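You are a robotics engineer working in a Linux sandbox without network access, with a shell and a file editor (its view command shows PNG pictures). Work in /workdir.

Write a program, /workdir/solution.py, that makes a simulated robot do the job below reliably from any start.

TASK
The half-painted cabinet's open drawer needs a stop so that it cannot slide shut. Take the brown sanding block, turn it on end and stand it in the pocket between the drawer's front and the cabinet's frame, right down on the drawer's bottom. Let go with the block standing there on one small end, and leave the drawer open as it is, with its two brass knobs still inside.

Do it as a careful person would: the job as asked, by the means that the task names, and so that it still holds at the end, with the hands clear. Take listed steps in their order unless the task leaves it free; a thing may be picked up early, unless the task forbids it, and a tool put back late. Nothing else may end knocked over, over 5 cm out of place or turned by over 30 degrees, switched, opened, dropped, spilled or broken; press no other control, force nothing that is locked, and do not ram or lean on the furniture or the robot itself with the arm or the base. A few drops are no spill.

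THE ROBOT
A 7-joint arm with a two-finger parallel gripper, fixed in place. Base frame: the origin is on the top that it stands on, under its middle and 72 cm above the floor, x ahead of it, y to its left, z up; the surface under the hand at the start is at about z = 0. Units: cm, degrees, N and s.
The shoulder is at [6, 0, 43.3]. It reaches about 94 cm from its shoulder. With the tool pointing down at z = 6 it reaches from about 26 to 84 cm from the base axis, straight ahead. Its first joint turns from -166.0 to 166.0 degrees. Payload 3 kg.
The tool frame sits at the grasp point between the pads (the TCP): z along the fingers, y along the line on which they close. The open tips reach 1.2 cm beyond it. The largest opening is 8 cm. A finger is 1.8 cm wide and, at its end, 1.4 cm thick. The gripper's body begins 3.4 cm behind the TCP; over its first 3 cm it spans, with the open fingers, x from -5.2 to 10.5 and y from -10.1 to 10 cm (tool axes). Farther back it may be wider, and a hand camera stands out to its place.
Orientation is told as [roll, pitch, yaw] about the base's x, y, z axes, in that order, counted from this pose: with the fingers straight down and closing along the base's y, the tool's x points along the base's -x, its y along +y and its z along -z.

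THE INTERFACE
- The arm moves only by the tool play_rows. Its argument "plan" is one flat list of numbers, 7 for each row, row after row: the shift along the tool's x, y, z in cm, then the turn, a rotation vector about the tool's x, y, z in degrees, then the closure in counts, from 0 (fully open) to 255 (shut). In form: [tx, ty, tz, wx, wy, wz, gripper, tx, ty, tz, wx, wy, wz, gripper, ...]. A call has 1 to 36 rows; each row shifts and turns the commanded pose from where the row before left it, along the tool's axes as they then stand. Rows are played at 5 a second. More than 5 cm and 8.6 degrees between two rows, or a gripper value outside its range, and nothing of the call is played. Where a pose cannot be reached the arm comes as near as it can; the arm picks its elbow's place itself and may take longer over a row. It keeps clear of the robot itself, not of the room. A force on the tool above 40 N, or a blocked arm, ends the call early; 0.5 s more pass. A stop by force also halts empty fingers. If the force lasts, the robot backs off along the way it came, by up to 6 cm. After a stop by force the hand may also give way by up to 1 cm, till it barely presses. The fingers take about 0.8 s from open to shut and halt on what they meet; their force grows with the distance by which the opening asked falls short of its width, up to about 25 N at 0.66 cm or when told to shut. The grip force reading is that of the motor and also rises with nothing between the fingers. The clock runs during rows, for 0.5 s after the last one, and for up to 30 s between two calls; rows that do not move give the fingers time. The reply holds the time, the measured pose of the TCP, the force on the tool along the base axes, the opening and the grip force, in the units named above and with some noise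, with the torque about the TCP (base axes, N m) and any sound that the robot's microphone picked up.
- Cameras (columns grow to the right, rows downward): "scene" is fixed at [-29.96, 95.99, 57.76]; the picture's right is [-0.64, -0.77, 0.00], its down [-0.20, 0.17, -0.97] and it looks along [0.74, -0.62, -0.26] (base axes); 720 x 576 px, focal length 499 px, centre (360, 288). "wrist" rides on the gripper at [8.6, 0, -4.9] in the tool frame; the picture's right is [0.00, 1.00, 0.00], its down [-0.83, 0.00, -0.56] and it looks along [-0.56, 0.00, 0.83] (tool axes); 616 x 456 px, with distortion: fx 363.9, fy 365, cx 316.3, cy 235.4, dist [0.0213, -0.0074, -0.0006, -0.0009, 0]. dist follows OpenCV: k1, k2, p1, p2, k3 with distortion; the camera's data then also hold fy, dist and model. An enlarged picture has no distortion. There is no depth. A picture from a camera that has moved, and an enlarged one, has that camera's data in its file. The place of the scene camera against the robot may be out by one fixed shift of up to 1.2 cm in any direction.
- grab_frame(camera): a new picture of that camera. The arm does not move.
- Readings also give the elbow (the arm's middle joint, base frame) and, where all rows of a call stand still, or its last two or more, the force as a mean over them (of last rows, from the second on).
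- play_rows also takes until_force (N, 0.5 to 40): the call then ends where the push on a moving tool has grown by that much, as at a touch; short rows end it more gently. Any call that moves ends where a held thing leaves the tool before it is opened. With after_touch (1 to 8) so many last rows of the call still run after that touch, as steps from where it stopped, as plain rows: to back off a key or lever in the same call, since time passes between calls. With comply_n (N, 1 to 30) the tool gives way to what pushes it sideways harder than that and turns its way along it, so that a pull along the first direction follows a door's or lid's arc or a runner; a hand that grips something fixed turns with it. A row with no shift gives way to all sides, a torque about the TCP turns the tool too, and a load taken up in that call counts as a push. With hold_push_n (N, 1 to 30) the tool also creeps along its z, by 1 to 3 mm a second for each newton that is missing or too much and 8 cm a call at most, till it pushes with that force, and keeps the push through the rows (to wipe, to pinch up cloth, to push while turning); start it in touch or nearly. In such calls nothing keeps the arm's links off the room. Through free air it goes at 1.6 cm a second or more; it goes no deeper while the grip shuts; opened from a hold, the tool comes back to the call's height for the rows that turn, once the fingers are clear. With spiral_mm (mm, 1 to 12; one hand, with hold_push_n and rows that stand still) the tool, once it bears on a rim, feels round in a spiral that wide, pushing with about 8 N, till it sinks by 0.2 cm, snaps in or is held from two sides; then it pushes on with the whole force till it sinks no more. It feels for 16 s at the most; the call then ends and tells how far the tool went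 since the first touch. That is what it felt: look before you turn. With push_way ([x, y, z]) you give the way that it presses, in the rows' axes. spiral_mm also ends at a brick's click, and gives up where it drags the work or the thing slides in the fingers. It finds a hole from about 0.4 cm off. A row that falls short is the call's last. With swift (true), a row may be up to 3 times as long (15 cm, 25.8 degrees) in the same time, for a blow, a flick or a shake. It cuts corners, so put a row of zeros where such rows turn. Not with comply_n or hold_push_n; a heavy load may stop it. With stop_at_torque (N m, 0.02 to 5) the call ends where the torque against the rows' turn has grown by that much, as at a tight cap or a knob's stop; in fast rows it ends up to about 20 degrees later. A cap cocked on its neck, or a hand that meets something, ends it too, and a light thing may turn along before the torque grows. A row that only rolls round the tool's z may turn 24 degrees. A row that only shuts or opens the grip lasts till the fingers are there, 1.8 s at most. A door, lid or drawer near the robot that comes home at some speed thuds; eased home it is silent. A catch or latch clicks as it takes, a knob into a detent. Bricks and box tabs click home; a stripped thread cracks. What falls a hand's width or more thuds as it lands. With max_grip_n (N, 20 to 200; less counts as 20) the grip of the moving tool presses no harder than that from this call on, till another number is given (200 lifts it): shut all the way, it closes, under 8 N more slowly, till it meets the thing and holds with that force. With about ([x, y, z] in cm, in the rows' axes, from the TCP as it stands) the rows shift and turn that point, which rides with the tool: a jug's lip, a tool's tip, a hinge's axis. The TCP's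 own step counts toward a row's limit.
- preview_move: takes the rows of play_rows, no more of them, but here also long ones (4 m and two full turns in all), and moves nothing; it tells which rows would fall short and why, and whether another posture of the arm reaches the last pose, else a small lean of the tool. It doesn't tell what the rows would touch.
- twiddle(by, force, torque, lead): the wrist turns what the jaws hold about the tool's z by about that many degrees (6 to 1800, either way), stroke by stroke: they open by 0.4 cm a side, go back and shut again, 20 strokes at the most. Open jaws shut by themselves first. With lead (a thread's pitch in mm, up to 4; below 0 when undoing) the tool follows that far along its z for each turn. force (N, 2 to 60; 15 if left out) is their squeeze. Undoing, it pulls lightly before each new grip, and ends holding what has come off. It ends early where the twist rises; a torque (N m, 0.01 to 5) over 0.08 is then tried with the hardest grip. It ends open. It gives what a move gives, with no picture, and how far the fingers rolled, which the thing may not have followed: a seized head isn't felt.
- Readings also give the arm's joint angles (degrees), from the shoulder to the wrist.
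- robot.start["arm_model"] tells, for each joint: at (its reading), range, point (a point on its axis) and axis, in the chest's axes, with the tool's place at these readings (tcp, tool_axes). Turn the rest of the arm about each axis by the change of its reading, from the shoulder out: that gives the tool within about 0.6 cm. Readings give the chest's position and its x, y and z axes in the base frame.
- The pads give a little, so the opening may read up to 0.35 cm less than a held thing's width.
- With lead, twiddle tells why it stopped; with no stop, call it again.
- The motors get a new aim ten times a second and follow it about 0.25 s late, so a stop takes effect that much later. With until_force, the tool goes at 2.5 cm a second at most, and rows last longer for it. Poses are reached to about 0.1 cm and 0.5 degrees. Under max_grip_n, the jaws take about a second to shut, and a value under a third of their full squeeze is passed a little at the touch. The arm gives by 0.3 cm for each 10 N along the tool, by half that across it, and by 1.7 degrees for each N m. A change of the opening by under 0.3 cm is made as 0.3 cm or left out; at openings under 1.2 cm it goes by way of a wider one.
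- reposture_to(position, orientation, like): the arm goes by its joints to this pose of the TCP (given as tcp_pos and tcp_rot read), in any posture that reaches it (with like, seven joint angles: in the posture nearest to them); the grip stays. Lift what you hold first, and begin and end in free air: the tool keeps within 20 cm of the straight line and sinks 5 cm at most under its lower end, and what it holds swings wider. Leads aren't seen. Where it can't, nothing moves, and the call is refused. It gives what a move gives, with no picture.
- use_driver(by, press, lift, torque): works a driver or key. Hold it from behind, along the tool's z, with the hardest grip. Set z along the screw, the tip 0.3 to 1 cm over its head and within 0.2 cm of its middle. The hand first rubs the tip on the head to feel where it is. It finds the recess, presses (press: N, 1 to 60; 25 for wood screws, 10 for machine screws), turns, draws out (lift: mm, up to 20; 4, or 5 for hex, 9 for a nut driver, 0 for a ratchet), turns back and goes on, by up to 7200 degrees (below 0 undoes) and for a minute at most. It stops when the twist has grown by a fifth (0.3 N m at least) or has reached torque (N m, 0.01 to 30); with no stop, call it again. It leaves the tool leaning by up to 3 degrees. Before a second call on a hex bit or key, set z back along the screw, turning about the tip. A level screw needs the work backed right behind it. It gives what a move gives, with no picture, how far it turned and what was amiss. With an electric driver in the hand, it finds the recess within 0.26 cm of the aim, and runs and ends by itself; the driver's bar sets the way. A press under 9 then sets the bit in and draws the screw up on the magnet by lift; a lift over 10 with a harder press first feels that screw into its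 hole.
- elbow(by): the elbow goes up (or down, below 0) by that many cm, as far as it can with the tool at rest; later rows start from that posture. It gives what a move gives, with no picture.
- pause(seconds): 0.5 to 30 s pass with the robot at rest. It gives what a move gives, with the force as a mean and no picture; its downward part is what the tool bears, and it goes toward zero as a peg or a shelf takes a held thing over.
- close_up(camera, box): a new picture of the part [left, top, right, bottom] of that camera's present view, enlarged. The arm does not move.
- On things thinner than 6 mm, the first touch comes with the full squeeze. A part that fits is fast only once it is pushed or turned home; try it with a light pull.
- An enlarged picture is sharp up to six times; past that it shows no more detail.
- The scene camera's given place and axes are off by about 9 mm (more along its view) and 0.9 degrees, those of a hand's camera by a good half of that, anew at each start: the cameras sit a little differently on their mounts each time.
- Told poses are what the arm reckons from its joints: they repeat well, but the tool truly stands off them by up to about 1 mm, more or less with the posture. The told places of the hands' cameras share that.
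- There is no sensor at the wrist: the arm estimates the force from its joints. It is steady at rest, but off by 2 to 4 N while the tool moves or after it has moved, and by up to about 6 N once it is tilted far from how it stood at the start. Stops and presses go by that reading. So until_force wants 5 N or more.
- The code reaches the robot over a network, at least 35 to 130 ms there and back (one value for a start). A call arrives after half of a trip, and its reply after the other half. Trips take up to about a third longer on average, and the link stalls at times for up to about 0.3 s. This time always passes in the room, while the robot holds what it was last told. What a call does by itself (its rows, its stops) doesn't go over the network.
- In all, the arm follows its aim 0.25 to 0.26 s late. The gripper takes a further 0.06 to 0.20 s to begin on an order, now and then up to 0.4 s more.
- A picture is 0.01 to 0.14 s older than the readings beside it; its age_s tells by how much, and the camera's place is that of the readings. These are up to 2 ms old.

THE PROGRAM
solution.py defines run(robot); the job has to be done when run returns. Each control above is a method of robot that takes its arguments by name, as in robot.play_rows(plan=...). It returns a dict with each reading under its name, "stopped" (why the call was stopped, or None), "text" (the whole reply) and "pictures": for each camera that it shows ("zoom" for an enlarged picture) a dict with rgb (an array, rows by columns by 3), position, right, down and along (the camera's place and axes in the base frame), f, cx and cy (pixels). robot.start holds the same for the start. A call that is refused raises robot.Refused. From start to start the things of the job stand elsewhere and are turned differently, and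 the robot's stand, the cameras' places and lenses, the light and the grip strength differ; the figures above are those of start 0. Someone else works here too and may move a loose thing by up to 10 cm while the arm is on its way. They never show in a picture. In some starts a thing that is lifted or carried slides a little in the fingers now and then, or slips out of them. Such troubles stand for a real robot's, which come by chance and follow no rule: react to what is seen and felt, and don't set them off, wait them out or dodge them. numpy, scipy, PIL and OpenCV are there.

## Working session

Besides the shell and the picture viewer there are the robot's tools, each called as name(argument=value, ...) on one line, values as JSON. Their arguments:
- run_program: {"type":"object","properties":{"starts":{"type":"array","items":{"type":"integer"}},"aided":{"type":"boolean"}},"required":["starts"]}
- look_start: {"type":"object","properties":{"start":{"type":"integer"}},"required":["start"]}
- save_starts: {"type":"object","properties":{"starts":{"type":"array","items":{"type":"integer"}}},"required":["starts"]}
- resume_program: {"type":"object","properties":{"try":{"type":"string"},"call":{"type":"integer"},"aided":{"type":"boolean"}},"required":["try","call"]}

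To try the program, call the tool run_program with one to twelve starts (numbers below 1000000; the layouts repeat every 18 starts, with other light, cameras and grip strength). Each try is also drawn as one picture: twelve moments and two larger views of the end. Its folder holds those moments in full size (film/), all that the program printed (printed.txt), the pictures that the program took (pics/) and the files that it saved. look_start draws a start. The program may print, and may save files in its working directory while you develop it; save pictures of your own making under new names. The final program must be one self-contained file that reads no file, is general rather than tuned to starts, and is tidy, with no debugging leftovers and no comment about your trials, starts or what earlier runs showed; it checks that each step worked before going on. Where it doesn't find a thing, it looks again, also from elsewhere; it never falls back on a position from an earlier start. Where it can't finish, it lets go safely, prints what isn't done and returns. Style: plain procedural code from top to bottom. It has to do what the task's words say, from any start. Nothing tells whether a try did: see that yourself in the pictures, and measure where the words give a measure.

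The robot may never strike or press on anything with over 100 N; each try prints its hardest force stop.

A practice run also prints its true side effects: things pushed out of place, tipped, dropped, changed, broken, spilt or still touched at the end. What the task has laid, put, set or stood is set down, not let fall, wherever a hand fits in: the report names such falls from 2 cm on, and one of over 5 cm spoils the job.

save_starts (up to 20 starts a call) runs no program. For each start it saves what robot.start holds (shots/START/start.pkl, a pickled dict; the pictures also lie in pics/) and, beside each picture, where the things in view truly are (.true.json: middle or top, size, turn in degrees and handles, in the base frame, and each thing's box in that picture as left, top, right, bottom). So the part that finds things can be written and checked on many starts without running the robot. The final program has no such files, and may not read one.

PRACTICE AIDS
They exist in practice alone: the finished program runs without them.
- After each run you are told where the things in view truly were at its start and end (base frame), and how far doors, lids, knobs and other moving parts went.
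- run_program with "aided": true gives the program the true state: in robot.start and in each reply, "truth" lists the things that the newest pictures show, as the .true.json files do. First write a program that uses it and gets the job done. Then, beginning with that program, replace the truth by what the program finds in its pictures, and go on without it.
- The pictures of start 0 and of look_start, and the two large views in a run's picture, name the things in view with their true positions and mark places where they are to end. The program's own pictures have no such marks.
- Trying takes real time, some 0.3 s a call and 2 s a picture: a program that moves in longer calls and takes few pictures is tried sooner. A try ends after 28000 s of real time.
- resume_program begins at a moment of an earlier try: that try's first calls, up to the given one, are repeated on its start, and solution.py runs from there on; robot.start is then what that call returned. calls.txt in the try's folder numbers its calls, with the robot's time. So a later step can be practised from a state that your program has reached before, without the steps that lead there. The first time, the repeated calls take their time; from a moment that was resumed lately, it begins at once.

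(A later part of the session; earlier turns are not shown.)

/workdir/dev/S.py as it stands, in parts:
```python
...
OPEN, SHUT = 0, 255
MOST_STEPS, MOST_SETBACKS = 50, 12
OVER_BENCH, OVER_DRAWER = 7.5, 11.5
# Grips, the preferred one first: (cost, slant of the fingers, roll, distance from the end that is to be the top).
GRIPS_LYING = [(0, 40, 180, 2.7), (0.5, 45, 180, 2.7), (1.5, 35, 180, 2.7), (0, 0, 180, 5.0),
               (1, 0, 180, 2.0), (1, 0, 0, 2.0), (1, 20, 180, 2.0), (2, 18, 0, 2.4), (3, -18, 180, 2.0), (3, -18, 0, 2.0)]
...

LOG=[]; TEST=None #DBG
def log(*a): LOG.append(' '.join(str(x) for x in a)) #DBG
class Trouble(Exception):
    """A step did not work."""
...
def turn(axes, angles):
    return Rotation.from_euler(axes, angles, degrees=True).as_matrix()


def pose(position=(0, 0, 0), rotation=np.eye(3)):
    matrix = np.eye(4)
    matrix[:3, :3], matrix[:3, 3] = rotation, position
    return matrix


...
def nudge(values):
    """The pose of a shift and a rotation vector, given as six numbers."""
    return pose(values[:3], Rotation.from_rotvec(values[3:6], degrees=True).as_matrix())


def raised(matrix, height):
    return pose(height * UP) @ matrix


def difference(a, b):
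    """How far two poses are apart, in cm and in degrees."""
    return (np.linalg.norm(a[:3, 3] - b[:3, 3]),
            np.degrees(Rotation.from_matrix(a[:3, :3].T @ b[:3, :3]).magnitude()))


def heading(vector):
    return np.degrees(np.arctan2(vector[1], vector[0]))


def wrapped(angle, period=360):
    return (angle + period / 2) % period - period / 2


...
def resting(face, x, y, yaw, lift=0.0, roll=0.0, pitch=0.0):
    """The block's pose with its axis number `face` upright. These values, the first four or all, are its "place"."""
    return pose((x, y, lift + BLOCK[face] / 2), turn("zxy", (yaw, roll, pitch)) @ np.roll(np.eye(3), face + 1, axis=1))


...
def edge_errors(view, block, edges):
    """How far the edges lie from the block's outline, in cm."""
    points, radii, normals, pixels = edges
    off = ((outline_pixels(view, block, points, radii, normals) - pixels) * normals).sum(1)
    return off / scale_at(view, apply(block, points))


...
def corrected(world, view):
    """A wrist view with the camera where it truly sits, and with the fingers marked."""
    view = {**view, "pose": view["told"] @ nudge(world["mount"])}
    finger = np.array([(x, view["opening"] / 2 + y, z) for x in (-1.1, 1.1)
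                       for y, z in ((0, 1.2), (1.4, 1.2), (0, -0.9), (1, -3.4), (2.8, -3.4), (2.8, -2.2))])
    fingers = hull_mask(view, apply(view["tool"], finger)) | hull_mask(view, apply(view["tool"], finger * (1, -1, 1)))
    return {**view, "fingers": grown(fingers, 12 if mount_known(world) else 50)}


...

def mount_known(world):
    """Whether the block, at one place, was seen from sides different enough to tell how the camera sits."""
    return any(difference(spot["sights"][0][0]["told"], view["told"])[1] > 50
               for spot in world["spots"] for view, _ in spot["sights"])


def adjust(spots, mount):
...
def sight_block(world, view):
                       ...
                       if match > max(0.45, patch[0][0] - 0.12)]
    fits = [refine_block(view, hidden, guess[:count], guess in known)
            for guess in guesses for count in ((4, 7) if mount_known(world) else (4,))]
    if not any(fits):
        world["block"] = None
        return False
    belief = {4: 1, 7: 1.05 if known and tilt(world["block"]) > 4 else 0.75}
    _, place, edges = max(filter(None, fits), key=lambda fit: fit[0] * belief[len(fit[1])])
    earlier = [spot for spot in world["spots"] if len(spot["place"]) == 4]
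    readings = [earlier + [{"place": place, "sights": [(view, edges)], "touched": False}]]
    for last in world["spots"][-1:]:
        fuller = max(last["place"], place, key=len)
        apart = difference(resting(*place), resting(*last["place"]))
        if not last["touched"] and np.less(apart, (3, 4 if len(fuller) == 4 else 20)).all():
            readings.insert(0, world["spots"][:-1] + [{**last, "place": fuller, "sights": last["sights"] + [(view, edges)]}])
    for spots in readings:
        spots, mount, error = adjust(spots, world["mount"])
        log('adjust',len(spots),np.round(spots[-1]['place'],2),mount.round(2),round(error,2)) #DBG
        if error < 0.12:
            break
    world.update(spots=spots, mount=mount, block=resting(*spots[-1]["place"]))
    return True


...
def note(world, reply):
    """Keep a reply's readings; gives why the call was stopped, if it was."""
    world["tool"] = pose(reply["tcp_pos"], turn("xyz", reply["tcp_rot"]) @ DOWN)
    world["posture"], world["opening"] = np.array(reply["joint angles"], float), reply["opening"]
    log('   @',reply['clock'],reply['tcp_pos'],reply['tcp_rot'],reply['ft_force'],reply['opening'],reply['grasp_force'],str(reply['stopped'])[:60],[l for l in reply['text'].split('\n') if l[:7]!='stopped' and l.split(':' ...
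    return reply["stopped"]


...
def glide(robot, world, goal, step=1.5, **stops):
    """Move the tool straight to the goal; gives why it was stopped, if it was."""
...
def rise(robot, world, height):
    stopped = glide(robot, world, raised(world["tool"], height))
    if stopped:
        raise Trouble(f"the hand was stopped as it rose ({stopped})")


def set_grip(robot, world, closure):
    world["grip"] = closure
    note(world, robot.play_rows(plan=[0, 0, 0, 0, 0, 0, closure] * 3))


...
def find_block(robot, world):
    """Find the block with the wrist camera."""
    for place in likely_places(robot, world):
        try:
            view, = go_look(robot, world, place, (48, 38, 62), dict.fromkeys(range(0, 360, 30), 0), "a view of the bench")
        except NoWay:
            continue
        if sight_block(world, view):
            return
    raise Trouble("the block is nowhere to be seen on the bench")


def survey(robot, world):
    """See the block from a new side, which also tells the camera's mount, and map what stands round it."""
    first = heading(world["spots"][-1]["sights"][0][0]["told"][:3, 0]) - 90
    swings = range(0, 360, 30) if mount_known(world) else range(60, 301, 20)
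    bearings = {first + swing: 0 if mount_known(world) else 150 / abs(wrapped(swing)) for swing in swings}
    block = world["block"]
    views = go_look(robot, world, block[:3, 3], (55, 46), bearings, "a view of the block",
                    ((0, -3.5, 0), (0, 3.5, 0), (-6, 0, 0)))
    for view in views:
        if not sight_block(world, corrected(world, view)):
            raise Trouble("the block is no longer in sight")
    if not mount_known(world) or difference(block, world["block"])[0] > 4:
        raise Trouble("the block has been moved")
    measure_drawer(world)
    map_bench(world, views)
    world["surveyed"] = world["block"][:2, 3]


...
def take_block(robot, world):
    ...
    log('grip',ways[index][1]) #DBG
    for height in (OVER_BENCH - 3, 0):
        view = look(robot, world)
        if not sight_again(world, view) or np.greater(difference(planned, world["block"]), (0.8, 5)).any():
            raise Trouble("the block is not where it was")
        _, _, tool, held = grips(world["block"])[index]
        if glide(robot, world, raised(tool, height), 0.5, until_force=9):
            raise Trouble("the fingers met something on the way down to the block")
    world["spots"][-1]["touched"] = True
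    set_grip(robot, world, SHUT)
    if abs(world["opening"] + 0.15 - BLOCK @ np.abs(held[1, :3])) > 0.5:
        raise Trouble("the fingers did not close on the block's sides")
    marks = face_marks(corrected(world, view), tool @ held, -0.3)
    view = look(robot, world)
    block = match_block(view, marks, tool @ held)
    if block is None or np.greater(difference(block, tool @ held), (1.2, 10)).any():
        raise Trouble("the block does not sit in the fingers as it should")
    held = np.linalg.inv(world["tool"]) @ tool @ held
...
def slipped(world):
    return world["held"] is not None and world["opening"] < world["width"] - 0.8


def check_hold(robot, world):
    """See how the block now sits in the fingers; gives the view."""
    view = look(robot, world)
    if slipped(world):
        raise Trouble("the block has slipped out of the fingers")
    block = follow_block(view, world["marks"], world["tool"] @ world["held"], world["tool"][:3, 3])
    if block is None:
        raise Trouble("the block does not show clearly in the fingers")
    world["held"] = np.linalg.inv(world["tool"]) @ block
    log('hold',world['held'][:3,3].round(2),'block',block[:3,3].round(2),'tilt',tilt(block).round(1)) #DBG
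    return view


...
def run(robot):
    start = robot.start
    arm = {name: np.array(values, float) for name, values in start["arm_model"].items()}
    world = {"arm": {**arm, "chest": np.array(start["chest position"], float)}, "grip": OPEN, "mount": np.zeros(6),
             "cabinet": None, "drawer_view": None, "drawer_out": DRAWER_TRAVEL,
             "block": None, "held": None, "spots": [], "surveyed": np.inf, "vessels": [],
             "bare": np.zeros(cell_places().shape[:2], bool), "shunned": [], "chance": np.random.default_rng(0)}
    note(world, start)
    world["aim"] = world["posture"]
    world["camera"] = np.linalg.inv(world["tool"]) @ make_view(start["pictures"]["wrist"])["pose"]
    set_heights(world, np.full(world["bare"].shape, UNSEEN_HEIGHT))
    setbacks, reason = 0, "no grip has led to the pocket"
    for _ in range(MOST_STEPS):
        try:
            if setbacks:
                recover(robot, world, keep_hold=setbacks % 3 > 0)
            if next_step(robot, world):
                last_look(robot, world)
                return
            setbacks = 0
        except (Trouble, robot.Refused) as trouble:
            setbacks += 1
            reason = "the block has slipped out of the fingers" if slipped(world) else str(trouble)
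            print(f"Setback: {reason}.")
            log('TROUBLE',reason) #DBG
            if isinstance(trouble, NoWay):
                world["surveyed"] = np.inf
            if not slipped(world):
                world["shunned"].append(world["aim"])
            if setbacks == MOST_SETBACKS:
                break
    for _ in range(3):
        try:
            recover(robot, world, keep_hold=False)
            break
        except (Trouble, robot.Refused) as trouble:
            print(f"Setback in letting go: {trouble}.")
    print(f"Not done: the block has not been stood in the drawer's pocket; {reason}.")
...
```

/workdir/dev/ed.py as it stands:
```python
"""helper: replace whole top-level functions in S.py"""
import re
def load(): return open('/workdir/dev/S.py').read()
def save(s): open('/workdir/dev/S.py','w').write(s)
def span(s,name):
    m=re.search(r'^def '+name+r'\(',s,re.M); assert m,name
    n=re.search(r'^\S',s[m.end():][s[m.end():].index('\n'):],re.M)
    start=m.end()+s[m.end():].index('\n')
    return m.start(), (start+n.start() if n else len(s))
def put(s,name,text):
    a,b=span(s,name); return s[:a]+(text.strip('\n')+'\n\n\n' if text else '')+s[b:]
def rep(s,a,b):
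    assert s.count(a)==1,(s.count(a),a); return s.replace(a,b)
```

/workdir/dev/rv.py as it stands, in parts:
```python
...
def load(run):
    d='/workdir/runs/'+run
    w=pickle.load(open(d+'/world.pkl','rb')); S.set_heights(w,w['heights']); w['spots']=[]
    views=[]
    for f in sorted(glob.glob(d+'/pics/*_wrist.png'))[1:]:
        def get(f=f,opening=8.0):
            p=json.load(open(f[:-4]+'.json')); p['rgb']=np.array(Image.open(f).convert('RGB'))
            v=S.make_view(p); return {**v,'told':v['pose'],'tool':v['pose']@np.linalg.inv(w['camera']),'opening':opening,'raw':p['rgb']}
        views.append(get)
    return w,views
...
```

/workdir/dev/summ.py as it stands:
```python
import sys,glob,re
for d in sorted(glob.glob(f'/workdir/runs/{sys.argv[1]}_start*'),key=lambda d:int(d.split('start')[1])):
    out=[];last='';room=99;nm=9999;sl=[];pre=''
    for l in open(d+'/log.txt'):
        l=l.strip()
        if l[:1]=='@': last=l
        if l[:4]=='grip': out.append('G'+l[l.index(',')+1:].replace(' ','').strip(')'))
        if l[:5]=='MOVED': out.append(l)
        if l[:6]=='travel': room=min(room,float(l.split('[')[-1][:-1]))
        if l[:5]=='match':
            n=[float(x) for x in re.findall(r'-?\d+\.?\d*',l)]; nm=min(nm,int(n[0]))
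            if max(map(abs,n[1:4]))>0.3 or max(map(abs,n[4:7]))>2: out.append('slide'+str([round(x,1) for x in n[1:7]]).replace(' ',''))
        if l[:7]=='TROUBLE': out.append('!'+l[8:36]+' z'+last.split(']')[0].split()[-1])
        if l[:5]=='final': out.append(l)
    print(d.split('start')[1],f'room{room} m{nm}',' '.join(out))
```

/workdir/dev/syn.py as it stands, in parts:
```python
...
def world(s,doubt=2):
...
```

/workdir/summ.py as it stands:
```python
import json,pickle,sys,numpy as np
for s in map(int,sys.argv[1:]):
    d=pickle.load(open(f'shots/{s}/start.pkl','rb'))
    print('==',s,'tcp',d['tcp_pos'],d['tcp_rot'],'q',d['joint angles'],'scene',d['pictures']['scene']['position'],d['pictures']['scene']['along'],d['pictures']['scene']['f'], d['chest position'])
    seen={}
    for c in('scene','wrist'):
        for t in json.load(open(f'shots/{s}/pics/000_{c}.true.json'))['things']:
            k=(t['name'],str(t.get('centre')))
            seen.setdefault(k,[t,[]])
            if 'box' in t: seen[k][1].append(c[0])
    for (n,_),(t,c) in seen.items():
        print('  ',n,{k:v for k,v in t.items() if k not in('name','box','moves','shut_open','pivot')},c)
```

```bash
cd /workdir/dev; cat > e7.py <<'E'
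from ed import *
s=load()
s=put(s,'mount_known','''
def mount_known(world):
    """Whether the block, at one place, was seen from sides different enough to tell how the camera sits."""
    return world["mount_fixed"] or any(difference(spot["sights"][0][0]["told"], view["told"])[1] > 50
                                       for spot in world["spots"] for view, _ in spot["sights"])
''')
s=put(s,'adjust','''
def adjust(world, spots):
    """Fit the block's places and the camera's mount to all sights; also gives the newest sight's error."""
    def spots_for(values):
        parts = np.split(values[6:], np.cumsum([len(spot["place"]) - 1 for spot in spots]))
        return [{**spot, "place": (spot["place"][0], *part)} for spot, part in zip(spots, parts)]

    def errors(values):
        return [edge_errors({**view, "pose": view["told"] @ nudge(values)}, resting(*spot["place"]), edges)
                for spot in spots_for(values) for view, edges in spot["sights"]]

    def weighed(values):
        return np.r_[np.concatenate(errors(values)) / 0.15, (values[:6] - expected) / spread]

    expected, spread = (world["mount"], 1e-3) if world["mount_fixed"] else (0, np.repeat([0.45, 0.3], 3))
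    guess = np.concatenate([world["mount"]] + [spot["place"][1:] for spot in spots])
    values = least_squares(weighed, guess, method="lm").x
    return spots_for(values), values[:6], np.abs(errors(values)[-1]).mean()
''')
s=rep(s,'''    earlier = [spot for spot in world["spots"] if len(spot["place"]) == 4]
    readings = [earlier + [{"place": place, "sights": [(view, edges)], "touched": False}]]
''','''    readings = [world["spots"] + [{"place": place, "sights": [(view, edges)]}]]
''')
s=rep(s,'if not last["touched"] and np.less(apart','if np.less(apart')
s=rep(s,'[{**last, "place": fuller, "sights"','[{"place": fuller, "sights"')
s=rep(s,'adjust(spots, world["mount"])','adjust(world, spots)')
s=rep(s,'''    world["spots"][-1]["touched"] = True
''','''    world.update(spots=[], mount_fixed=True)
''')
s=rep(s,'''    first = heading(world["spots"][-1]["sights"][0][0]["told"][:3, 0]) - 90
    swings = range(0, 360, 30) if mount_known(world) else range(60, 301, 20)
    bearings = {first + swing: 0 if mount_known(world) else 150 / abs(wrapped(swing)) for swing in swings}
    block = world["block"]
''','''    block, bearings = world["block"], ANY_BEARING
    if not mount_known(world):
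        first = heading(world["spots"][-1]["sights"][0][0]["told"][:3, 0]) - 90
        bearings = {first + swing: 150 / abs(wrapped(swing)) for swing in range(60, 301, 20)}
''')
s=rep(s,'dict.fromkeys(range(0, 360, 30), 0), "a view of the bench"','ANY_BEARING, "a view of the bench"')
s=rep(s,'''OVER_BENCH, OVER_DRAWER = 7.5, 11.5
''','''OVER_BENCH, OVER_DRAWER = 7.5, 11.5
ANY_BEARING = dict.fromkeys(range(0, 360, 30), 0)
''')
s=rep(s,'"mount": np.zeros(6),','"mount": np.zeros(6), "mount_fixed": False,')
s=rep(s,'''    note(world, start)
''','''    note(world, start)
    if MOUNT: world.update(mount=np.array(MOUNT),mount_fixed=True) #DBG
''')
s=rep(s,'LOG=[]; TEST=None #DBG','LOG=[]; TEST=None; MOUNT=None #DBG')
s=rep(s,'''            setbacks += 1
            reason = "the block has slipped out of the fingers" if slipped(world) else str(trouble)
''','''            if slipped(world):
                setbacks, reason = 1, "the block has slipped out of the fingers"
            else:
                setbacks, reason = setbacks + 1, str(trouble)
                world["shunned"].append(world["aim"])
''')
s=rep(s,'''            if not slipped(world):
                world["shunned"].append(world["aim"])
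''','')
save(s)
E
python e7.py; cp S.py ../solution.py; echo 'MOUNT=[-0.27,-0.09,0.55,0.12,0,-0.39]' >> ../solution.py; sed -i "s/w\['spots'\]=\[\]$/w['spots']=[]; w['mount_fixed']=False/" rv.py
```

```text
(no output)
```

resume_program(try="014_start11", call=111, aided=true)

```text
start 11: the program ran to its end; ended at 559 s after 275 calls; force stops 0; side effects: none; picture: runs/016_start11/film.png
truly, at the start (base frame, cm): sanding block middle [36.4, 62.3, 1.5], turned -94.0 degrees; brass drop pull middle [36.0, 30.1, 44.4], turned to 0.0 degrees (shut 0.0, open 150.0); cabinet drawer middle [45.7, 30.2, 45.1], slid to 13.0 (shut 0.0, open 13.0); spare brass knob middle [45.0, 41.0, 43.7], turned -90.0 degrees; spare brass knob middle [45.0, 20.0, 43.7], turned -90.0 degrees; wet paint brush middle [54.6, 17.7, 53.7], turned 91.0 degrees; mirrored cabinet middle [61.5, 30.2, 34.1], turned -90.0 degrees; mirror door middle [52.9, 30.2, 25.1], turned to 0.0 degrees (shut 0.0, open 120.0)
truly, at the end (base frame, cm): sanding block middle [46.8, 30.4, 47.9], turned -180.0 degrees; drawer top [46.5, 30.2, 42.4], turned -90.0 degrees; wet paint brush middle [54.6, 17.7, 53.7], turned 91.0 degrees; cabinet drawer middle [45.7, 30.2, 45.1], slid to 13.0 (shut 0.0, open 13.0); brass drop pull middle [36.0, 30.1, 44.4], turned to 0.0 degrees (shut 0.0, open 150.0); spare brass knob middle [45.0, 20.0, 43.7], turned -90.0 degrees; spare brass knob middle [45.0, 41.0, 43.7], turned -90.0 degrees
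truly, parts that move: brass drop pull turns from 0 (shut) to 150 (open) degrees: 0 at the start, 0 to 0 on the way, 0 at the end; cabinet drawer slides from 0 (shut) to 130 (open) mm: 130 at the start, 130 to 130 on the way, 130 at the end; mirror door turns from 0 (shut) to 120 (open) degrees: 0 at the start, 0 to 0 on the way, 0 at the end; desk fan vanes turns from 0 (shut) to 180 (open) degrees: 0 at the start, 0 to 0 on the way, 0 at the end; water mister trigger turns from 0 (shut) to 20 (open) degrees: -0 at the start, -0 to -0 on the way, -0 at the end; desk fan speed dial turns from 0 (shut) to 120 (open) degrees: 0 at the start, 0 to 0 on the way, 0 at the end
Setback: the block has slipped out of the fingers.
Setback: the block has slipped out of the fingers.
Setback: the block has slipped out of the fingers.
Setback: the block has slipped out of the fingers.
Setback: the block has slipped out of the fingers.
Done: the block stands in the pocket, and the drawer is open with both knobs in it.
```

```bash
cd /workdir/dev; python summ.py 016; grep  "^grip\|TROUBLE\|TRUTH\|left the tool" ../runs/016_start11/log.txt | uniq | cut -c1-110
```

```text
11 room1.0 m29 G35,180,2.7 !the block has slipped out of z11.32 G20,180,2.0 slide[0.0,0.2,-0.2,2.0,0.8,-0.2] slide[0.1,-0.3,0.4,-6.9,-2.4,-0.1] G40,180,2.7 !the block has slipped out of z7.01 G40,180,2.7 slide[1.2,-0.1,0.2,-0.1,0.4,-0.0] G12,0,2.4 !the block has slipped out of z14.66 G12,0,2.4 !the block has slipped out of z16.05 G18,0,2.4 !the block has slipped out of z10.22 G18,0,2.4 G40,180,2.7 G12,0,2.4 final [-5.53  0.1  48.1 ] 0.2
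TRUTH [48.1, 69.6, 3.9] 46.0 81 [0.0, 7.8]
grip (1.5, 35, 180, 2.7)
TRUTH [48.1, 69.6, 3.9] 46.0 81 [0.0, 7.8]
TRUTH [48.0, 69.7, 3.9] 45.0 80 [0.0, 7.8]
   @ 214.5 [46.12, 67.29, 11.32] [-13.7, 42.0, -142.2] [0.2, 1.3, -1.5] 0.0 26.9 stopped in row 5: the held th
TROUBLE the block has slipped out of the fingers
TRUTH [50.1, 66.5, 1.5] 36.0 0 [0.0, 3.0]
grip (1, 20, 180, 2.0)
TRUTH [50.1, 66.5, 1.5] 36.0 0 [0.0, 3.0]
TRUTH [50.0, 66.6, 1.5] 36.0 0 [0.0, 3.0]
TRUTH [50.0, 66.6, 9.0] 36.0 0 [7.5, 10.5]
TRUTH [41.1, 57.6, 8.7] -40.0 5 [6.8, 10.7]
TRUTH [41.0, 57.6, 2.8] -41.0 5 [0.9, 4.7]
TRUTH [41.0, 57.7, 1.7] -40.0 4 [0.0, 3.4]
TRUTH [40.9, 57.6, 1.5] -40.0 0 [0.0, 3.0]
grip (0, 40, 180, 2.7)
TRUTH [40.9, 57.6, 1.5] -40.0 0 [0.0, 3.0]
TRUTH [41.0, 57.6, 1.5] -40.0 0 [0.0, 3.0]
   @ 295.8 [38.81, 59.36, 7.01] [0.2, 39.9, 140.3] [0.7, 0.9, -1.3] 0.0 0.0 stopped in row 5: the held thing l
TROUBLE the block has slipped out of the fingers
TRUTH [41.0, 57.7, 1.5] -39.0 0 [0.0, 3.0]
grip (0, 40, 180, 2.7)
TRUTH [41.0, 57.7, 1.5] -39.0 0 [0.0, 3.0]
TRUTH [41.0, 57.8, 1.5] -40.0 0 [0.0, 3.0]
TRUTH [41.0, 57.8, 9.0] -40.0 0 [7.5, 10.5]
TRUTH [50.1, 60.7, 13.0] 63.0 90 [7.5, 18.5]
TRUTH [50.0, 60.7, 7.0] 169.0 90 [1.5, 12.5]
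TRUTH [49.8, 60.8, 5.5] -150.0 90 [0.0, 11.0]
TRUTH [49.8, 60.9, 5.5] 131.0 90 [0.0, 11.0]
grip (0, 12, 0, 2.4)
TRUTH [49.8, 60.9, 5.5] 131.0 90 [0.0, 11.0]
TRUTH [49.8, 60.8, 5.5] 65.0 90 [0.0, 11.0]
   @ 353.7 [49.76, 60.86, 14.66] [-0.2, -11.7, -20.2] [0.3, 1.0, -1.6] 0.0 24.5 stopped in row 5: the held thi
TROUBLE the block has slipped out of the fingers
TRUTH [49.7, 60.7, 5.5] -21.0 90 [0.0, 11.0]
grip (0, 12, 0, 2.4)
TRUTH [49.7, 60.7, 5.5] -21.0 90 [0.0, 11.0]
TRUTH [49.6, 60.7, 5.5] 172.0 90 [0.0, 11.0]
   @ 372.2 [49.77, 60.58, 16.05] [0.4, -12.1, -21.4] [0.3, -1.7, -1.1] 0.56 0.0 stopped in row 6: the held thi
TROUBLE the block has slipped out of the fingers
TRUTH [51.8, 69.3, 3.1] -99.0 90 [0.0, 6.2]
grip (2, 18, 0, 2.4)
TRUTH [51.8, 69.3, 3.1] -99.0 90 [0.0, 6.2]
TRUTH [51.9, 69.3, 3.1] -98.0 90 [0.0, 6.2]
   @ 408.7 [51.47, 66.25, 10.22] [0.1, -18.2, 81.5] [-2.0, -0.1, -2.5] 0.0 26.3 stopped in row 5: the held thi
TROUBLE the block has slipped out of the fingers
TRUTH [51.9, 69.1, 3.1] -99.0 90 [0.0, 6.2]
grip (2, 18, 0, 2.4)
TRUTH [51.9, 69.1, 3.1] -99.0 90 [0.0, 6.2]
TRUTH [52.0, 69.2, 3.1] -98.0 90 [0.0, 6.2]
TRUTH [52.0, 69.1, 10.6] -98.0 90 [7.5, 13.7]
TRUTH [51.9, 60.2, 10.6] 160.0 90 [7.5, 13.7]
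TRUTH [52.0, 60.2, 4.6] 160.0 90 [1.5, 7.7]
TRUTH [52.0, 60.2, 3.1] 160.0 90 [0.0, 6.2]
TRUTH [52.0, 60.1, 3.1] 160.0 90 [0.0, 6.2]
grip (0, 40, 180, 2.7)
TRUTH [52.0, 60.1, 3.1] 160.0 90 [0.0, 6.2]
TRUTH [52.0, 60.2, 3.1] 160.0 90 [0.0, 6.2]
TRUTH [52.0, 60.2, 10.6] 160.0 90 [7.5, 13.7]
TRUTH [52.0, 60.2, 13.1] 64.0 90 [7.5, 18.6]
TRUTH [51.9, 60.3, 7.0] -59.0 90 [1.5, 12.5]
TRUTH [51.8, 60.3, 5.5] -63.0 90 [0.0, 11.0]
TRUTH [51.8, 60.3, 5.5] 164.0 90 [0.0, 11.0]
grip (0, 12, 0, 2.4)
TRUTH [51.8, 60.3, 5.5] 164.0 90 [0.0, 11.0]
TRUTH [51.8, 60.3, 5.5] 0.0 90 [0.0, 11.0]
TRUTH [51.8, 60.3, 13.0] 79.0 90 [7.5, 18.5]
TRUTH [46.7, 30.4, 59.4] -35.0 90 [53.9, 64.9]
TRUTH [46.7, 30.4, 53.5] -36.0 90 [48.0, 59.0]
TRUTH [46.8, 30.4, 49.2] -37.0 90 [43.7, 54.7]
TRUTH [46.8, 30.4, 47.9] -24.0 90 [42.4, 53.4]
TRUTH [46.8, 30.4, 47.9] -180.0 90 [42.4, 53.4]
```

```bash
cd /workdir/dev; cp S.py ../solution.py; cat >> ../solution.py <<'E'
N=[0]
def TEST(robot,world):
    global MOST_SETBACKS
    N[0]+=1
    k=round(world['cabinet'][1,3])
    if abs(k-25)<2:
        MOST_SETBACKS=2
        raise Trouble('test')
    if not world.get('tested'):
        world['tested']=1
        if abs(k-30)<2: glide(robot,world,raised(world['tool'],-9)@pose(rotation=turn('y',-22)),0.5)
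        set_grip(robot,world,OPEN); set_grip(robot,world,SHUT) if abs(k-30)>=2 else (rise(robot,world,5),set_grip(robot,world,SHUT))
        raise Trouble('test drop')
E
```

```text
(no output)
```

run_program(starts=[10,14,0], aided=true)

```text
start 10: the program ran to its end; ended at 175 s after 110 calls; force stops 0; side effects: none; picture: runs/017_start10/film.png
truly, at the start (base frame, cm): sanding block middle [35.7, 55.2, 1.5], turned -156.0 degrees; brass drop pull middle [36.0, 25.1, 44.4], turned to 0.0 degrees (shut 0.0, open 150.0)
truly, at the end (base frame, cm): sanding block middle [29.6, 59.2, 5.5], turned 148.0 degrees; brush water tub middle [25.0, 75.0, 5.0], turned -90.0 degrees; teal paint jar lid middle [22.5, 47.5, 0.7], turned -90.0 degrees; narrow paint brush middle [39.2, 78.2, 0.5], turned -94.0 degrees; teal paint jar middle [34.0, 37.0, 4.4], turned -110.0 degrees; wide paint brush middle [46.1, 78.2, 0.8], turned -82.0 degrees; mirror door middle [52.9, 25.2, 25.1], turned to 0.0 degrees (shut 0.0, open 120.0); black rag middle [22.0, 19.3, 1.4], its own corners [[24.5, 19.9, 0.1], [25.1, 25.4, 0.1], [14.3, 22.6, 0.2], [22.4, 9.5, 0.1]], 42% lying open; brass drop pull middle [36.0, 25.1, 44.4], turned to 0.0 degrees (shut 0.0, open 150.0)
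truly, parts that move: brass drop pull turns from 0 (shut) to 150 (open) degrees: 0 at the start, 0 to 0 on the way, 0 at the end; cabinet drawer slides from 0 (shut) to 130 (open) mm: 130 at the start, 130 to 130 on the way, 130 at the end; mirror door turns from 0 (shut) to 120 (open) degrees: 0 at the start, 0 to 0 on the way, 0 at the end; water mister trigger turns from 0 (shut) to 20 (open) degrees: -0 at the start, -0 to -0 on the way, -0 at the end
Setback: the block is not where it was.
Setback: a knob lies where the block was to stand.
Setback: test.
Not done: the block has not been stood in the drawer's pocket; test.

start 14: the program ran to its end; ended at 1050 s after 670 calls; force stops 0; side effects: none; picture: runs/017_start14/film.png
truly, at the start (base frame, cm): sanding block middle [42.4, 59.8, 1.5], turned 44.0 degrees; brass drop pull middle [36.0, 30.1, 44.4], turned to 0.0 degrees (shut 0.0, open 150.0); cabinet drawer middle [45.7, 30.2, 45.1], slid to 13.0 (shut 0.0, open 13.0)
truly, at the end (base frame, cm): sanding block middle [46.9, 30.4, 43.9], turned -180.0 degrees; cream paint jar lid middle [42.0, -16.0, 8.4], turned -80.0 degrees; hair dryer switch middle [49.5, -37.6, 4.4], slid to -0.0 (shut 0.0, open 2.6); hair dryer middle [46.8, -33.3, 2.3], turned 92.0 degrees; cream paint jar middle [42.0, -16.0, 4.4], turned -80.0 degrees
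truly, parts that move: brass drop pull turns from 0 (shut) to 150 (open) degrees: 0 at the start, 0 to 0 on the way, 0 at the end; cabinet drawer slides from 0 (shut) to 130 (open) mm: 130 at the start, 130 to 130 on the way, 130 at the end; mirror door turns from 0 (shut) to 120 (open) degrees: 0 at the start, 0 to 0 on the way, 0 at the end; desk fan speed dial turns from 0 (shut) to 120 (open) degrees: 0 at the start, 0 to 0 on the way, 0 at the end; desk fan vanes turns from 0 (shut) to 180 (open) degrees: 0 at the start, 0 to 0 on the way, 0 at the end; hair dryer switch slides from 0 (shut) to 26 (open) mm: -0 at the start, -0 to -0 on the way, -0 at the end
Setback: the block has slipped out of the fingers.
Setback: the block is nowhere to be seen on the bench.
Setback: the block is nowhere to be seen on the bench.
Setback: the block is nowhere to be seen on the bench.
Setback: the block is nowhere to be seen on the bench.
Setback: the block is nowhere to be seen on the bench.
Setback: the block is nowhere to be seen on the bench.
Setback: the block is nowhere to be seen on the bench.
Setback: the block is nowhere to be seen on the bench.
Setback: the block is nowhere to be seen on the bench.
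Setback: the block is nowhere to be seen on the bench.
Setback: the block is nowhere to be seen on the bench.
Not done: the block has not been stood in the drawer's pocket; the block is nowhere to be seen on the bench.

start 0: the program ran to its end; ended at 347 s after 211 calls; force stops 0; side effects: none; picture: runs/017_start0/film.png
truly, at the start (base frame, cm): sanding block middle [37.3, 63.5, 1.5], turned -136.0 degrees; drawer top [46.5, 35.2, 42.4], turned -90.0 degrees; wet paint brush middle [54.6, 22.7, 53.7], turned 91.0 degrees; spare brass knob middle [45.0, 25.0, 43.7], turned -90.0 degrees; cabinet drawer middle [45.7, 35.2, 45.1], slid to 13.0 (shut 0.0, open 13.0); brass drop pull middle [36.0, 35.1, 44.4], turned to 0.0 degrees (shut 0.0, open 150.0); spare brass knob middle [45.0, 46.0, 43.7], turned -90.0 degrees
truly, at the end (base frame, cm): sanding block middle [48.6, 77.0, 2.7], turned 110.0 degrees; brass drop pull middle [36.0, 35.1, 44.4], turned to 0.0 degrees (shut 0.0, open 150.0); cabinet drawer middle [45.7, 35.2, 45.1], slid to 13.0 (shut 0.0, open 13.0); teal paint jar lid middle [22.5, 57.5, 0.7], turned -90.0 degrees; teal paint jar middle [34.0, 47.0, 4.4], turned -110.0 degrees; mirror door middle [52.9, 35.2, 25.1], turned to 0.0 degrees (shut 0.0, open 120.0); brush water tub middle [25.0, 85.0, 5.0], turned -90.0 degrees
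truly, parts that move: cabinet drawer slides from 0 (shut) to 130 (open) mm: 130 at the start, 130 to 130 on the way, 130 at the end; brass drop pull turns from 0 (shut) to 150 (open) degrees: 0 at the start, 0 to 0 on the way, 0 at the end; mirror door turns from 0 (shut) to 120 (open) degrees: 0 at the start, 0 to 0 on the way, 0 at the end; desk fan speed dial turns from 0 (shut) to 120 (open) degrees: 0 at the start, 0 to 0 on the way, 0 at the end
Setback: the block has slipped out of the fingers.
Setback: there is no clear way to the block.
Setback: there is no clear way to the block.
Setback: there is no clear way to the block.
Setback: there is no clear way to the block.
Setback: there is no clear way to the block.
Setback: there is no clear way to the block.
Setback: there is no clear way to the block.
Setback: there is no clear way to the block.
Setback: there is no clear way to the block.
Setback: there is no clear way to the block.
Setback: there is no clear way to the block.
Not done: the block has not been stood in the drawer's pocket; there is no clear way to the block.
```

```bash
cd /workdir/dev; cp S.py ../solution.py; python summ.py 017 | cut -c1-200; grep "^knobs" ../runs/017_start10/log.txt; grep  "^grip\|TROUBLE\|TRUTH\|left the tool\|^onward\|^adjust" ../runs/017_start0/log.txt | uniq | cut -c1-130 | awk '/12, 0, 2.4/{p=1} p' | head -24; python - <<'E'
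import cv2,glob,numpy as np
f=sorted(glob.glob('/workdir/runs/017_start0/pics/*wrist.png'))[-2:-1]+sorted(glob.glob('/workdir/runs/017_start10/pics/*wrist.png'))[-4:-3]
im=[cv2.imread(x) for x in f]
cv2.imwrite('/workdir/dev/t.png',np.hstack(im))
E
```

```text
0 room2.7 m148 G0,0,2.0 slide[-0.2,-0.0,0.3,-0.2,2.0,-0.1] G45,180,2.7 !the block has slipped out of z16.13 MOVED narrow paint brush [39.2, 88.2, 0.5] [40.9, 88.7, 1.3] !there is no clear way to the z
10 room2.0 m174 G35,180,2.7 !the block is not where it wa z6.38 G40,180,2.7 G12,0,2.4 !a knob lies where the block  z62.48 !test z62.56
14 room2.8 m197 G0,180,5.0 slide[-0.0,-0.0,0.4,-0.0,0.0,-0.5] G40,180,2.7 G12,0,2.4 !the block has slipped out of z58.42 !the block is nowhere to be s z40.02 !the block is nowhere to be s z40.04 !the 
knobs [[-7.1, 10.6], [-7.2, -10.3]]
knobs [[-7.2, 10.8], [-7.4, -10.2]]
knobs [[-7.2, 10.7], [-7.3, -10.2]]
knobs [[-7.1, -10.3], [-7.1, 10.6], [-4.9, 6.0], [-5.0, 4.1]]
knobs [[-7.1, -10.2], [-7.1, 10.6], [-4.8, 4.0], [-4.8, 5.8]]
```

View /workdir/dev/t.png

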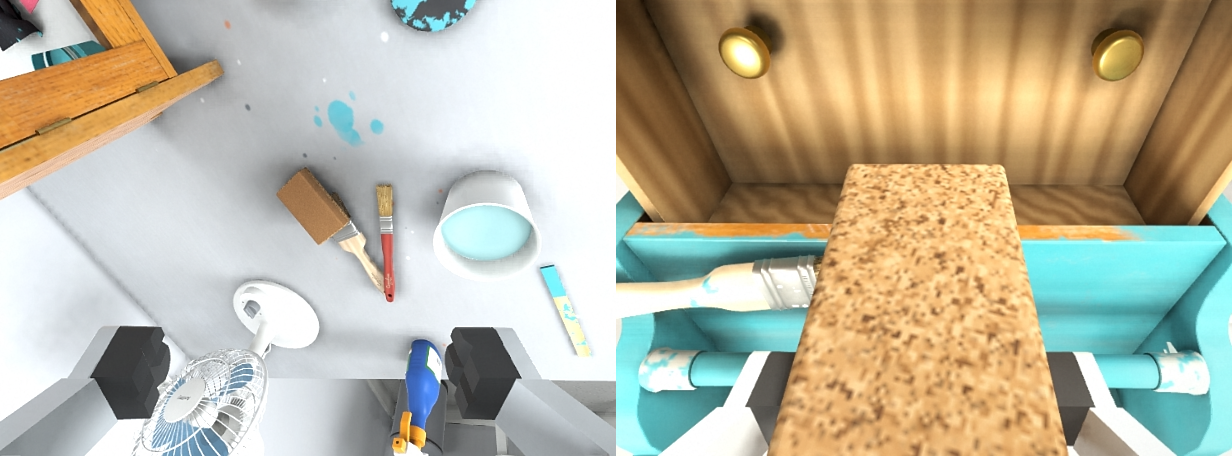

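```bash
cd /workdir/dev; grep -n "left the tool" -B14 -A22 ../runs/017_start0/log.txt | cut -c1-150 ; grep "^adjust\|^onward" ../runs/017_start0/log.txt | tail -4; python - <<'E'
import cv2,glob,numpy as np
ims=[]
for r in ['014_start13','014_start17','013_start5','013_start10','014_start12','016_start11']:
    f=sorted(glob.glob(f'/workdir/runs/{r}/pics/*wrist.png'))[-4]; ims.append(cv2.resize(cv2.imread(f),None,fx=.7,fy=.7,interpolation=cv2.INTER_AREA))
    print(r,[l.split()[1] for l in open(f'/workdir/runs/{r}/log.txt') if l[:5]=='match'][-8:])
cv2.imwrite('/workdir/dev/t.png',np.vstack([np.hstack(ims[:3]),np.hstack(ims[3:])]))
E
```

```text
134-glide [40.43 63.56  1.9 ] [  0.   45.  179.9] {'until_force': 9}
135-   @ 85.2 [40.46, 63.5, 1.94] [0.4, 45.1, -179.9] [0.0, 0.0, -0.5] 7.96 0.1 None []
136-   @ 86.8 [40.48, 63.53, 1.95] [0.0, 44.7, 179.8] [0.0, -0.3, 3.6] 6.16 25.3 None []
137-   @ 87.9 [40.48, 63.53, 1.95] [0.0, 44.7, 179.7] [0.0, -0.2, 3.4] 6.16 25.1 None []
138-TRUTH [43.3, 63.5, 1.5] 180.0 0 [0.0, 3.0]
139-match 627 [ 0.02 -0.07 -0.07  0.02 -0.05  0.09] 0.16
140-marks {(2, 1): 939}
141-glide [40.48 63.53  9.45] [  0.   44.7 179.7] {}
142-   @ 89.7 [40.45, 63.48, 9.41] [0.0, 44.7, 179.8] [0.6, -0.4, 1.7] 6.16 24.7 None []
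143-   @ 90.7 [40.46, 63.5, 9.42] [0.0, 44.7, 179.8] [0.2, 0.1, 2.3] 6.16 24.9 None []
144-TRUTH [43.2, 63.5, 9.0] 180.0 0 [7.5, 10.5]
145-match 667 [-0.   -0.04  0.01 -0.03  0.01 -0.07] 0.1
146-hold [1.64 0.04 2.25] block [43.21 63.45  8.98] tilt 0.0
147-go a free spot of the bench 31 17 [4. 7.] 3
148:   @ 93.2 [39.86, 68.04, 16.13] [-32.8, 18.4, 120.5] [-1.9, 0.9, 2.8] 1.19 0.1 the held thing left the tool; the commanded pose is now the  []
149-travel [ 86.  55. -20.  78. -45.  42.  16.] dev 35.3 elbow [[4.7 5.5]] room [7.2]
150-TROUBLE the block has slipped out of the fingers
151-   @ 94.8 [40.08, 67.9, 16.09] [-32.5, 18.5, 120.2] [0.1, -0.1, 1.6] 0.0 19.6 None []
152-   @ 96.7 [40.08, 67.9, 16.08] [-32.5, 18.5, 120.2] [0.1, -0.1, 1.6] 7.99 0.1 None []
153-   @ 97.8 [40.08, 67.9, 16.08] [-32.5, 18.5, 120.2] [0.0, -0.1, 1.6] 7.99 0.1 None []
154-TRUTH [48.6, 77.0, 2.7] 110.0 168 [0.0, 5.4]
155-MOVED narrow paint brush [39.2, 88.2, 0.5] [40.9, 88.7, 1.3]
156-refine 2 [ 48.81  77.47 -69.11] 36 72 72 0.011
157-refine 2 [ 48.46  76.91 -71.94   1.41   9.6   -2.95] 65 71 71 0.011
158-refine 1 [47.68 75.27 23.58] 28 75 75 0.012
159-refine 1 [ 48.18  76.65  14.76   0.2  -13.99  67.01] 57 66 66 0.011
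160-patch 0.84 [  2.   48.3  75.6 100. ] 0.015
161-patch 0.36 [  1.  -17.8  23.1  15. ] 0.007
162-go a view of the bench 214 68 [6.  6.2] 3
163-   @ 101.9 [35.01, 73.95, 21.08] [-19.1, 23.1, 155.0] [0.1, 1.0, 1.0] 7.99 0.1 None []
164-travel [ 74.  53.  -3.  75. -35.  40. -62.] dev 0.9 elbow [[0.2 0.1]] room [9.3]
165-   @ 104.4 [44.31, 73.32, 41.46] [0.0, 24.0, -150.1] [0.0, -0.2, -0.3] 7.99 0.0 None []
166-travel [  68.   45.   -5.   60.  -12.   55. -140.] dev 1.4 elbow [[0.2 0.1]] room [6.2]
167-   @ 105.5 [44.31, 73.32, 41.49] [0.0, 24.1, -150.1] [0.0, 0.0, 0.0] 7.99 0.0 None []
168-TRUTH [48.6, 77.0, 2.7] 110.0 168 [0.0, 5.4]
169-refine 2 [ 48.64  77.01 -70.27] 53 60 60 0.009
170-refine 2 [ 48.61  76.81 -67.87   2.27  25.05   7.73] 65 65 65 0.009
adjust 14 [  2.    48.62  76.97 -71.7    1.01  11.25  -8.67] [ 0.22  0.64 -0.17 -0.35  0.24 -0.31] 0.06
onward {}
onward {}
adjust 14 [  2.    48.62  76.97 -71.72   1.    11.39  -8.75] [ 0.22  0.64 -0.17 -0.35  0.24 -0.31] 0.06
014_start13 ['85', '387', '664', '616', '562', '544', '386', '200']
014_start17 ['84', '444', '614', '592', '597', '450', '294', '299']
013_start5 ['90', '449', '600', '573', '584', '516', '440', '240']
013_start10 ['115', '411', '588', '567', '516', '474', '400', '250']
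014_start12 ['148', '296', '572', '513', '470', '440', '354', '118']
016_start11 ['58', '399', '552', '532', '529', '448', '328', '244']
```

View /workdir/dev/t.png

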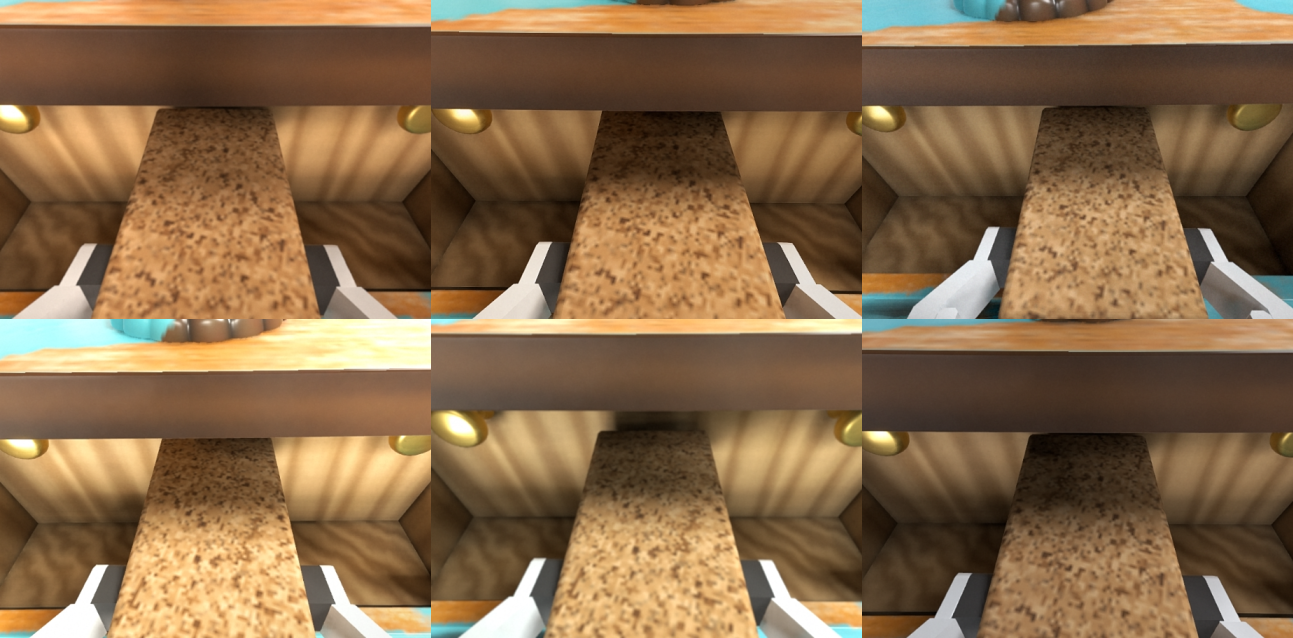

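```bash
cd /workdir/dev; cat > sp.py <<'E'
import glob,re
for d in sorted(glob.glob('../runs/01[1-7]_start*')):
    out=[];sp=None
    for l in open(d+'/log.txt'):
        if l[:6]=='refine': sp=l.split()[-1]
        if l[:4]=='grip': g=l.split(',')[1]
        if l[:5]=='match': m=l.split()[1]
        if l[:5]=='marks': out.append(f'{g}:{sp}:{m}')
    print(d[8:],*out)
E
python sp.py; python - <<'E'
import cv2,glob,numpy as np
f=sorted(glob.glob('/workdir/runs/017_start0/pics/*wrist.png'))
im=cv2.imread(f[18]); print(f[18])
cv2.imwrite('/workdir/dev/t.png',cv2.resize(im,None,fx=1.6,fy=1.6))
E
```

```text
/workdir/runs/017_start0/pics/080_wrist.pngTraceback (most recent call last):
  File "/workdir/dev/sp.py", line 8, in <module>
    if l[:5]=='marks': out.append(f'{g}:{sp}:{m}')
                                              ^
NameError: name 'm' is not defined
```

View /workdir/dev/t.png

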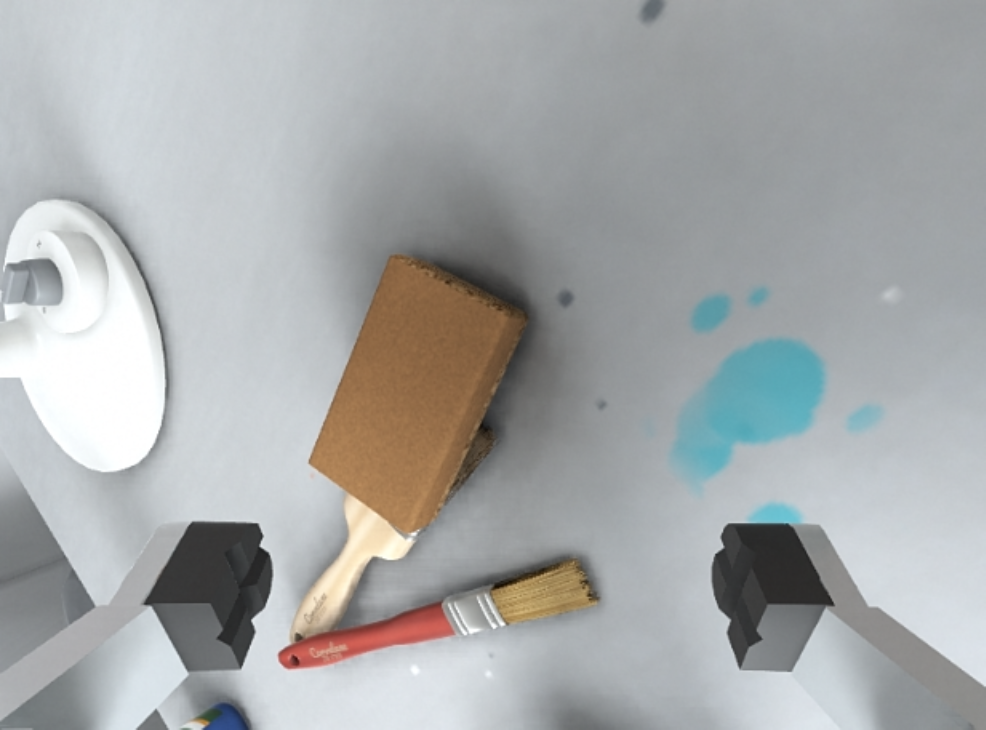

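```bash
cd /workdir/dev; cat > sp.py <<'E'
import glob,re
for d in sorted(glob.glob('../runs/01[1-7]_start*')):
    out=[];sp=None;m=None;after=False
    for l in open(d+'/log.txt'):
        if l[:6]=='refine': sp=l.split()[-1]
        if l[:4]=='grip': g=l.split(',')[1].strip()
        if l[:5]=='match':
            m=l.split()[1]
            if after: out[-1]+='>'+m; after=False
        if l[:5]=='marks': out.append(f'{g}:{sp}:{m}'); after=True
    print(d[8:],*out)
E
python sp.py
```

```text
011_start0 0:0.041:None>604 40:0.045:420>701 12:0.046:131>649
011_start16 40:0.04:None 40:0.04:None>622 12:0.04:132>589
011_start9 18:0.037:None>115
012_start1 0:0.032:None>507 40:0.047:484>580 12:0.048:187>737
012_start2 40:0.036:None>544 12:0.035:127>658
012_start3 35:0.039:None>570 12:0.041:104>546
012_start4 40:0.042:None 18:0.044:None>109
012_start5 40:0.045:None 40:0.045:None>665
012_start6 0:0.022:None>306 40:0.033:263>508 12:0.033:62>498
012_start7 0:0.037:None 0:0.028:None>525 45:0.04:426 40:0.04:426 40:0.04:426>605 12:0.04:211 18:0.04:211>90 12:0.04:62>650
012_start8 35:0.032:None>615 12:0.033:21>391
012_start9 0:0.026:None>491 45:0.037:394>615 12:0.039:221>578
013_start10 35:0.042:562>623 12:0.045:411>588
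013_start4 40:0.042:583>581 35:0.042:581>617 12:0.044:506>586 0:0.041:180>252 12:0.044:487>531
013_start5 40:0.046:559>682 12:0.046:402>463 20:0.041:632>673 18:0.046:91>89 12:0.047:449>600
014_start11 0:0.036:256>335 45:0.041:582>583 12:0.041:489>489
014_start12 0:0.03:300>294 0:0.03:294>464 40:0.032:438>646 12:0.03:296>572
014_start13 35:0.036:513>641 12:0.037:387>664
014_start14 0:0.035:282>436 40:0.038:540>577 12:0.038:394>638
014_start15 0:0.037:362>435 45:0.041:594>640 12:0.039:472>726
014_start17 40:0.043:576>603 12:0.045:444>614
015_start11 40:0.019:46>94 18:0.039:94
016_start11 35:0.011:60>496 20:0.038:496>570 40:0.041:557>554 40:0.041:554>555 12:0.037:504>482 12:0.037:482>95 18:0.028:95>89 18:0.028:89>114 40:0.011:65>67 12:0.036:399>552
017_start0 0:0.05:212>280 45:0.045:627>667
017_start10 40:0.039:568>640 12:0.038:439>621
017_start14 0:0.035:273>431 40:0.038:545>579 12:0.03:415>637
```

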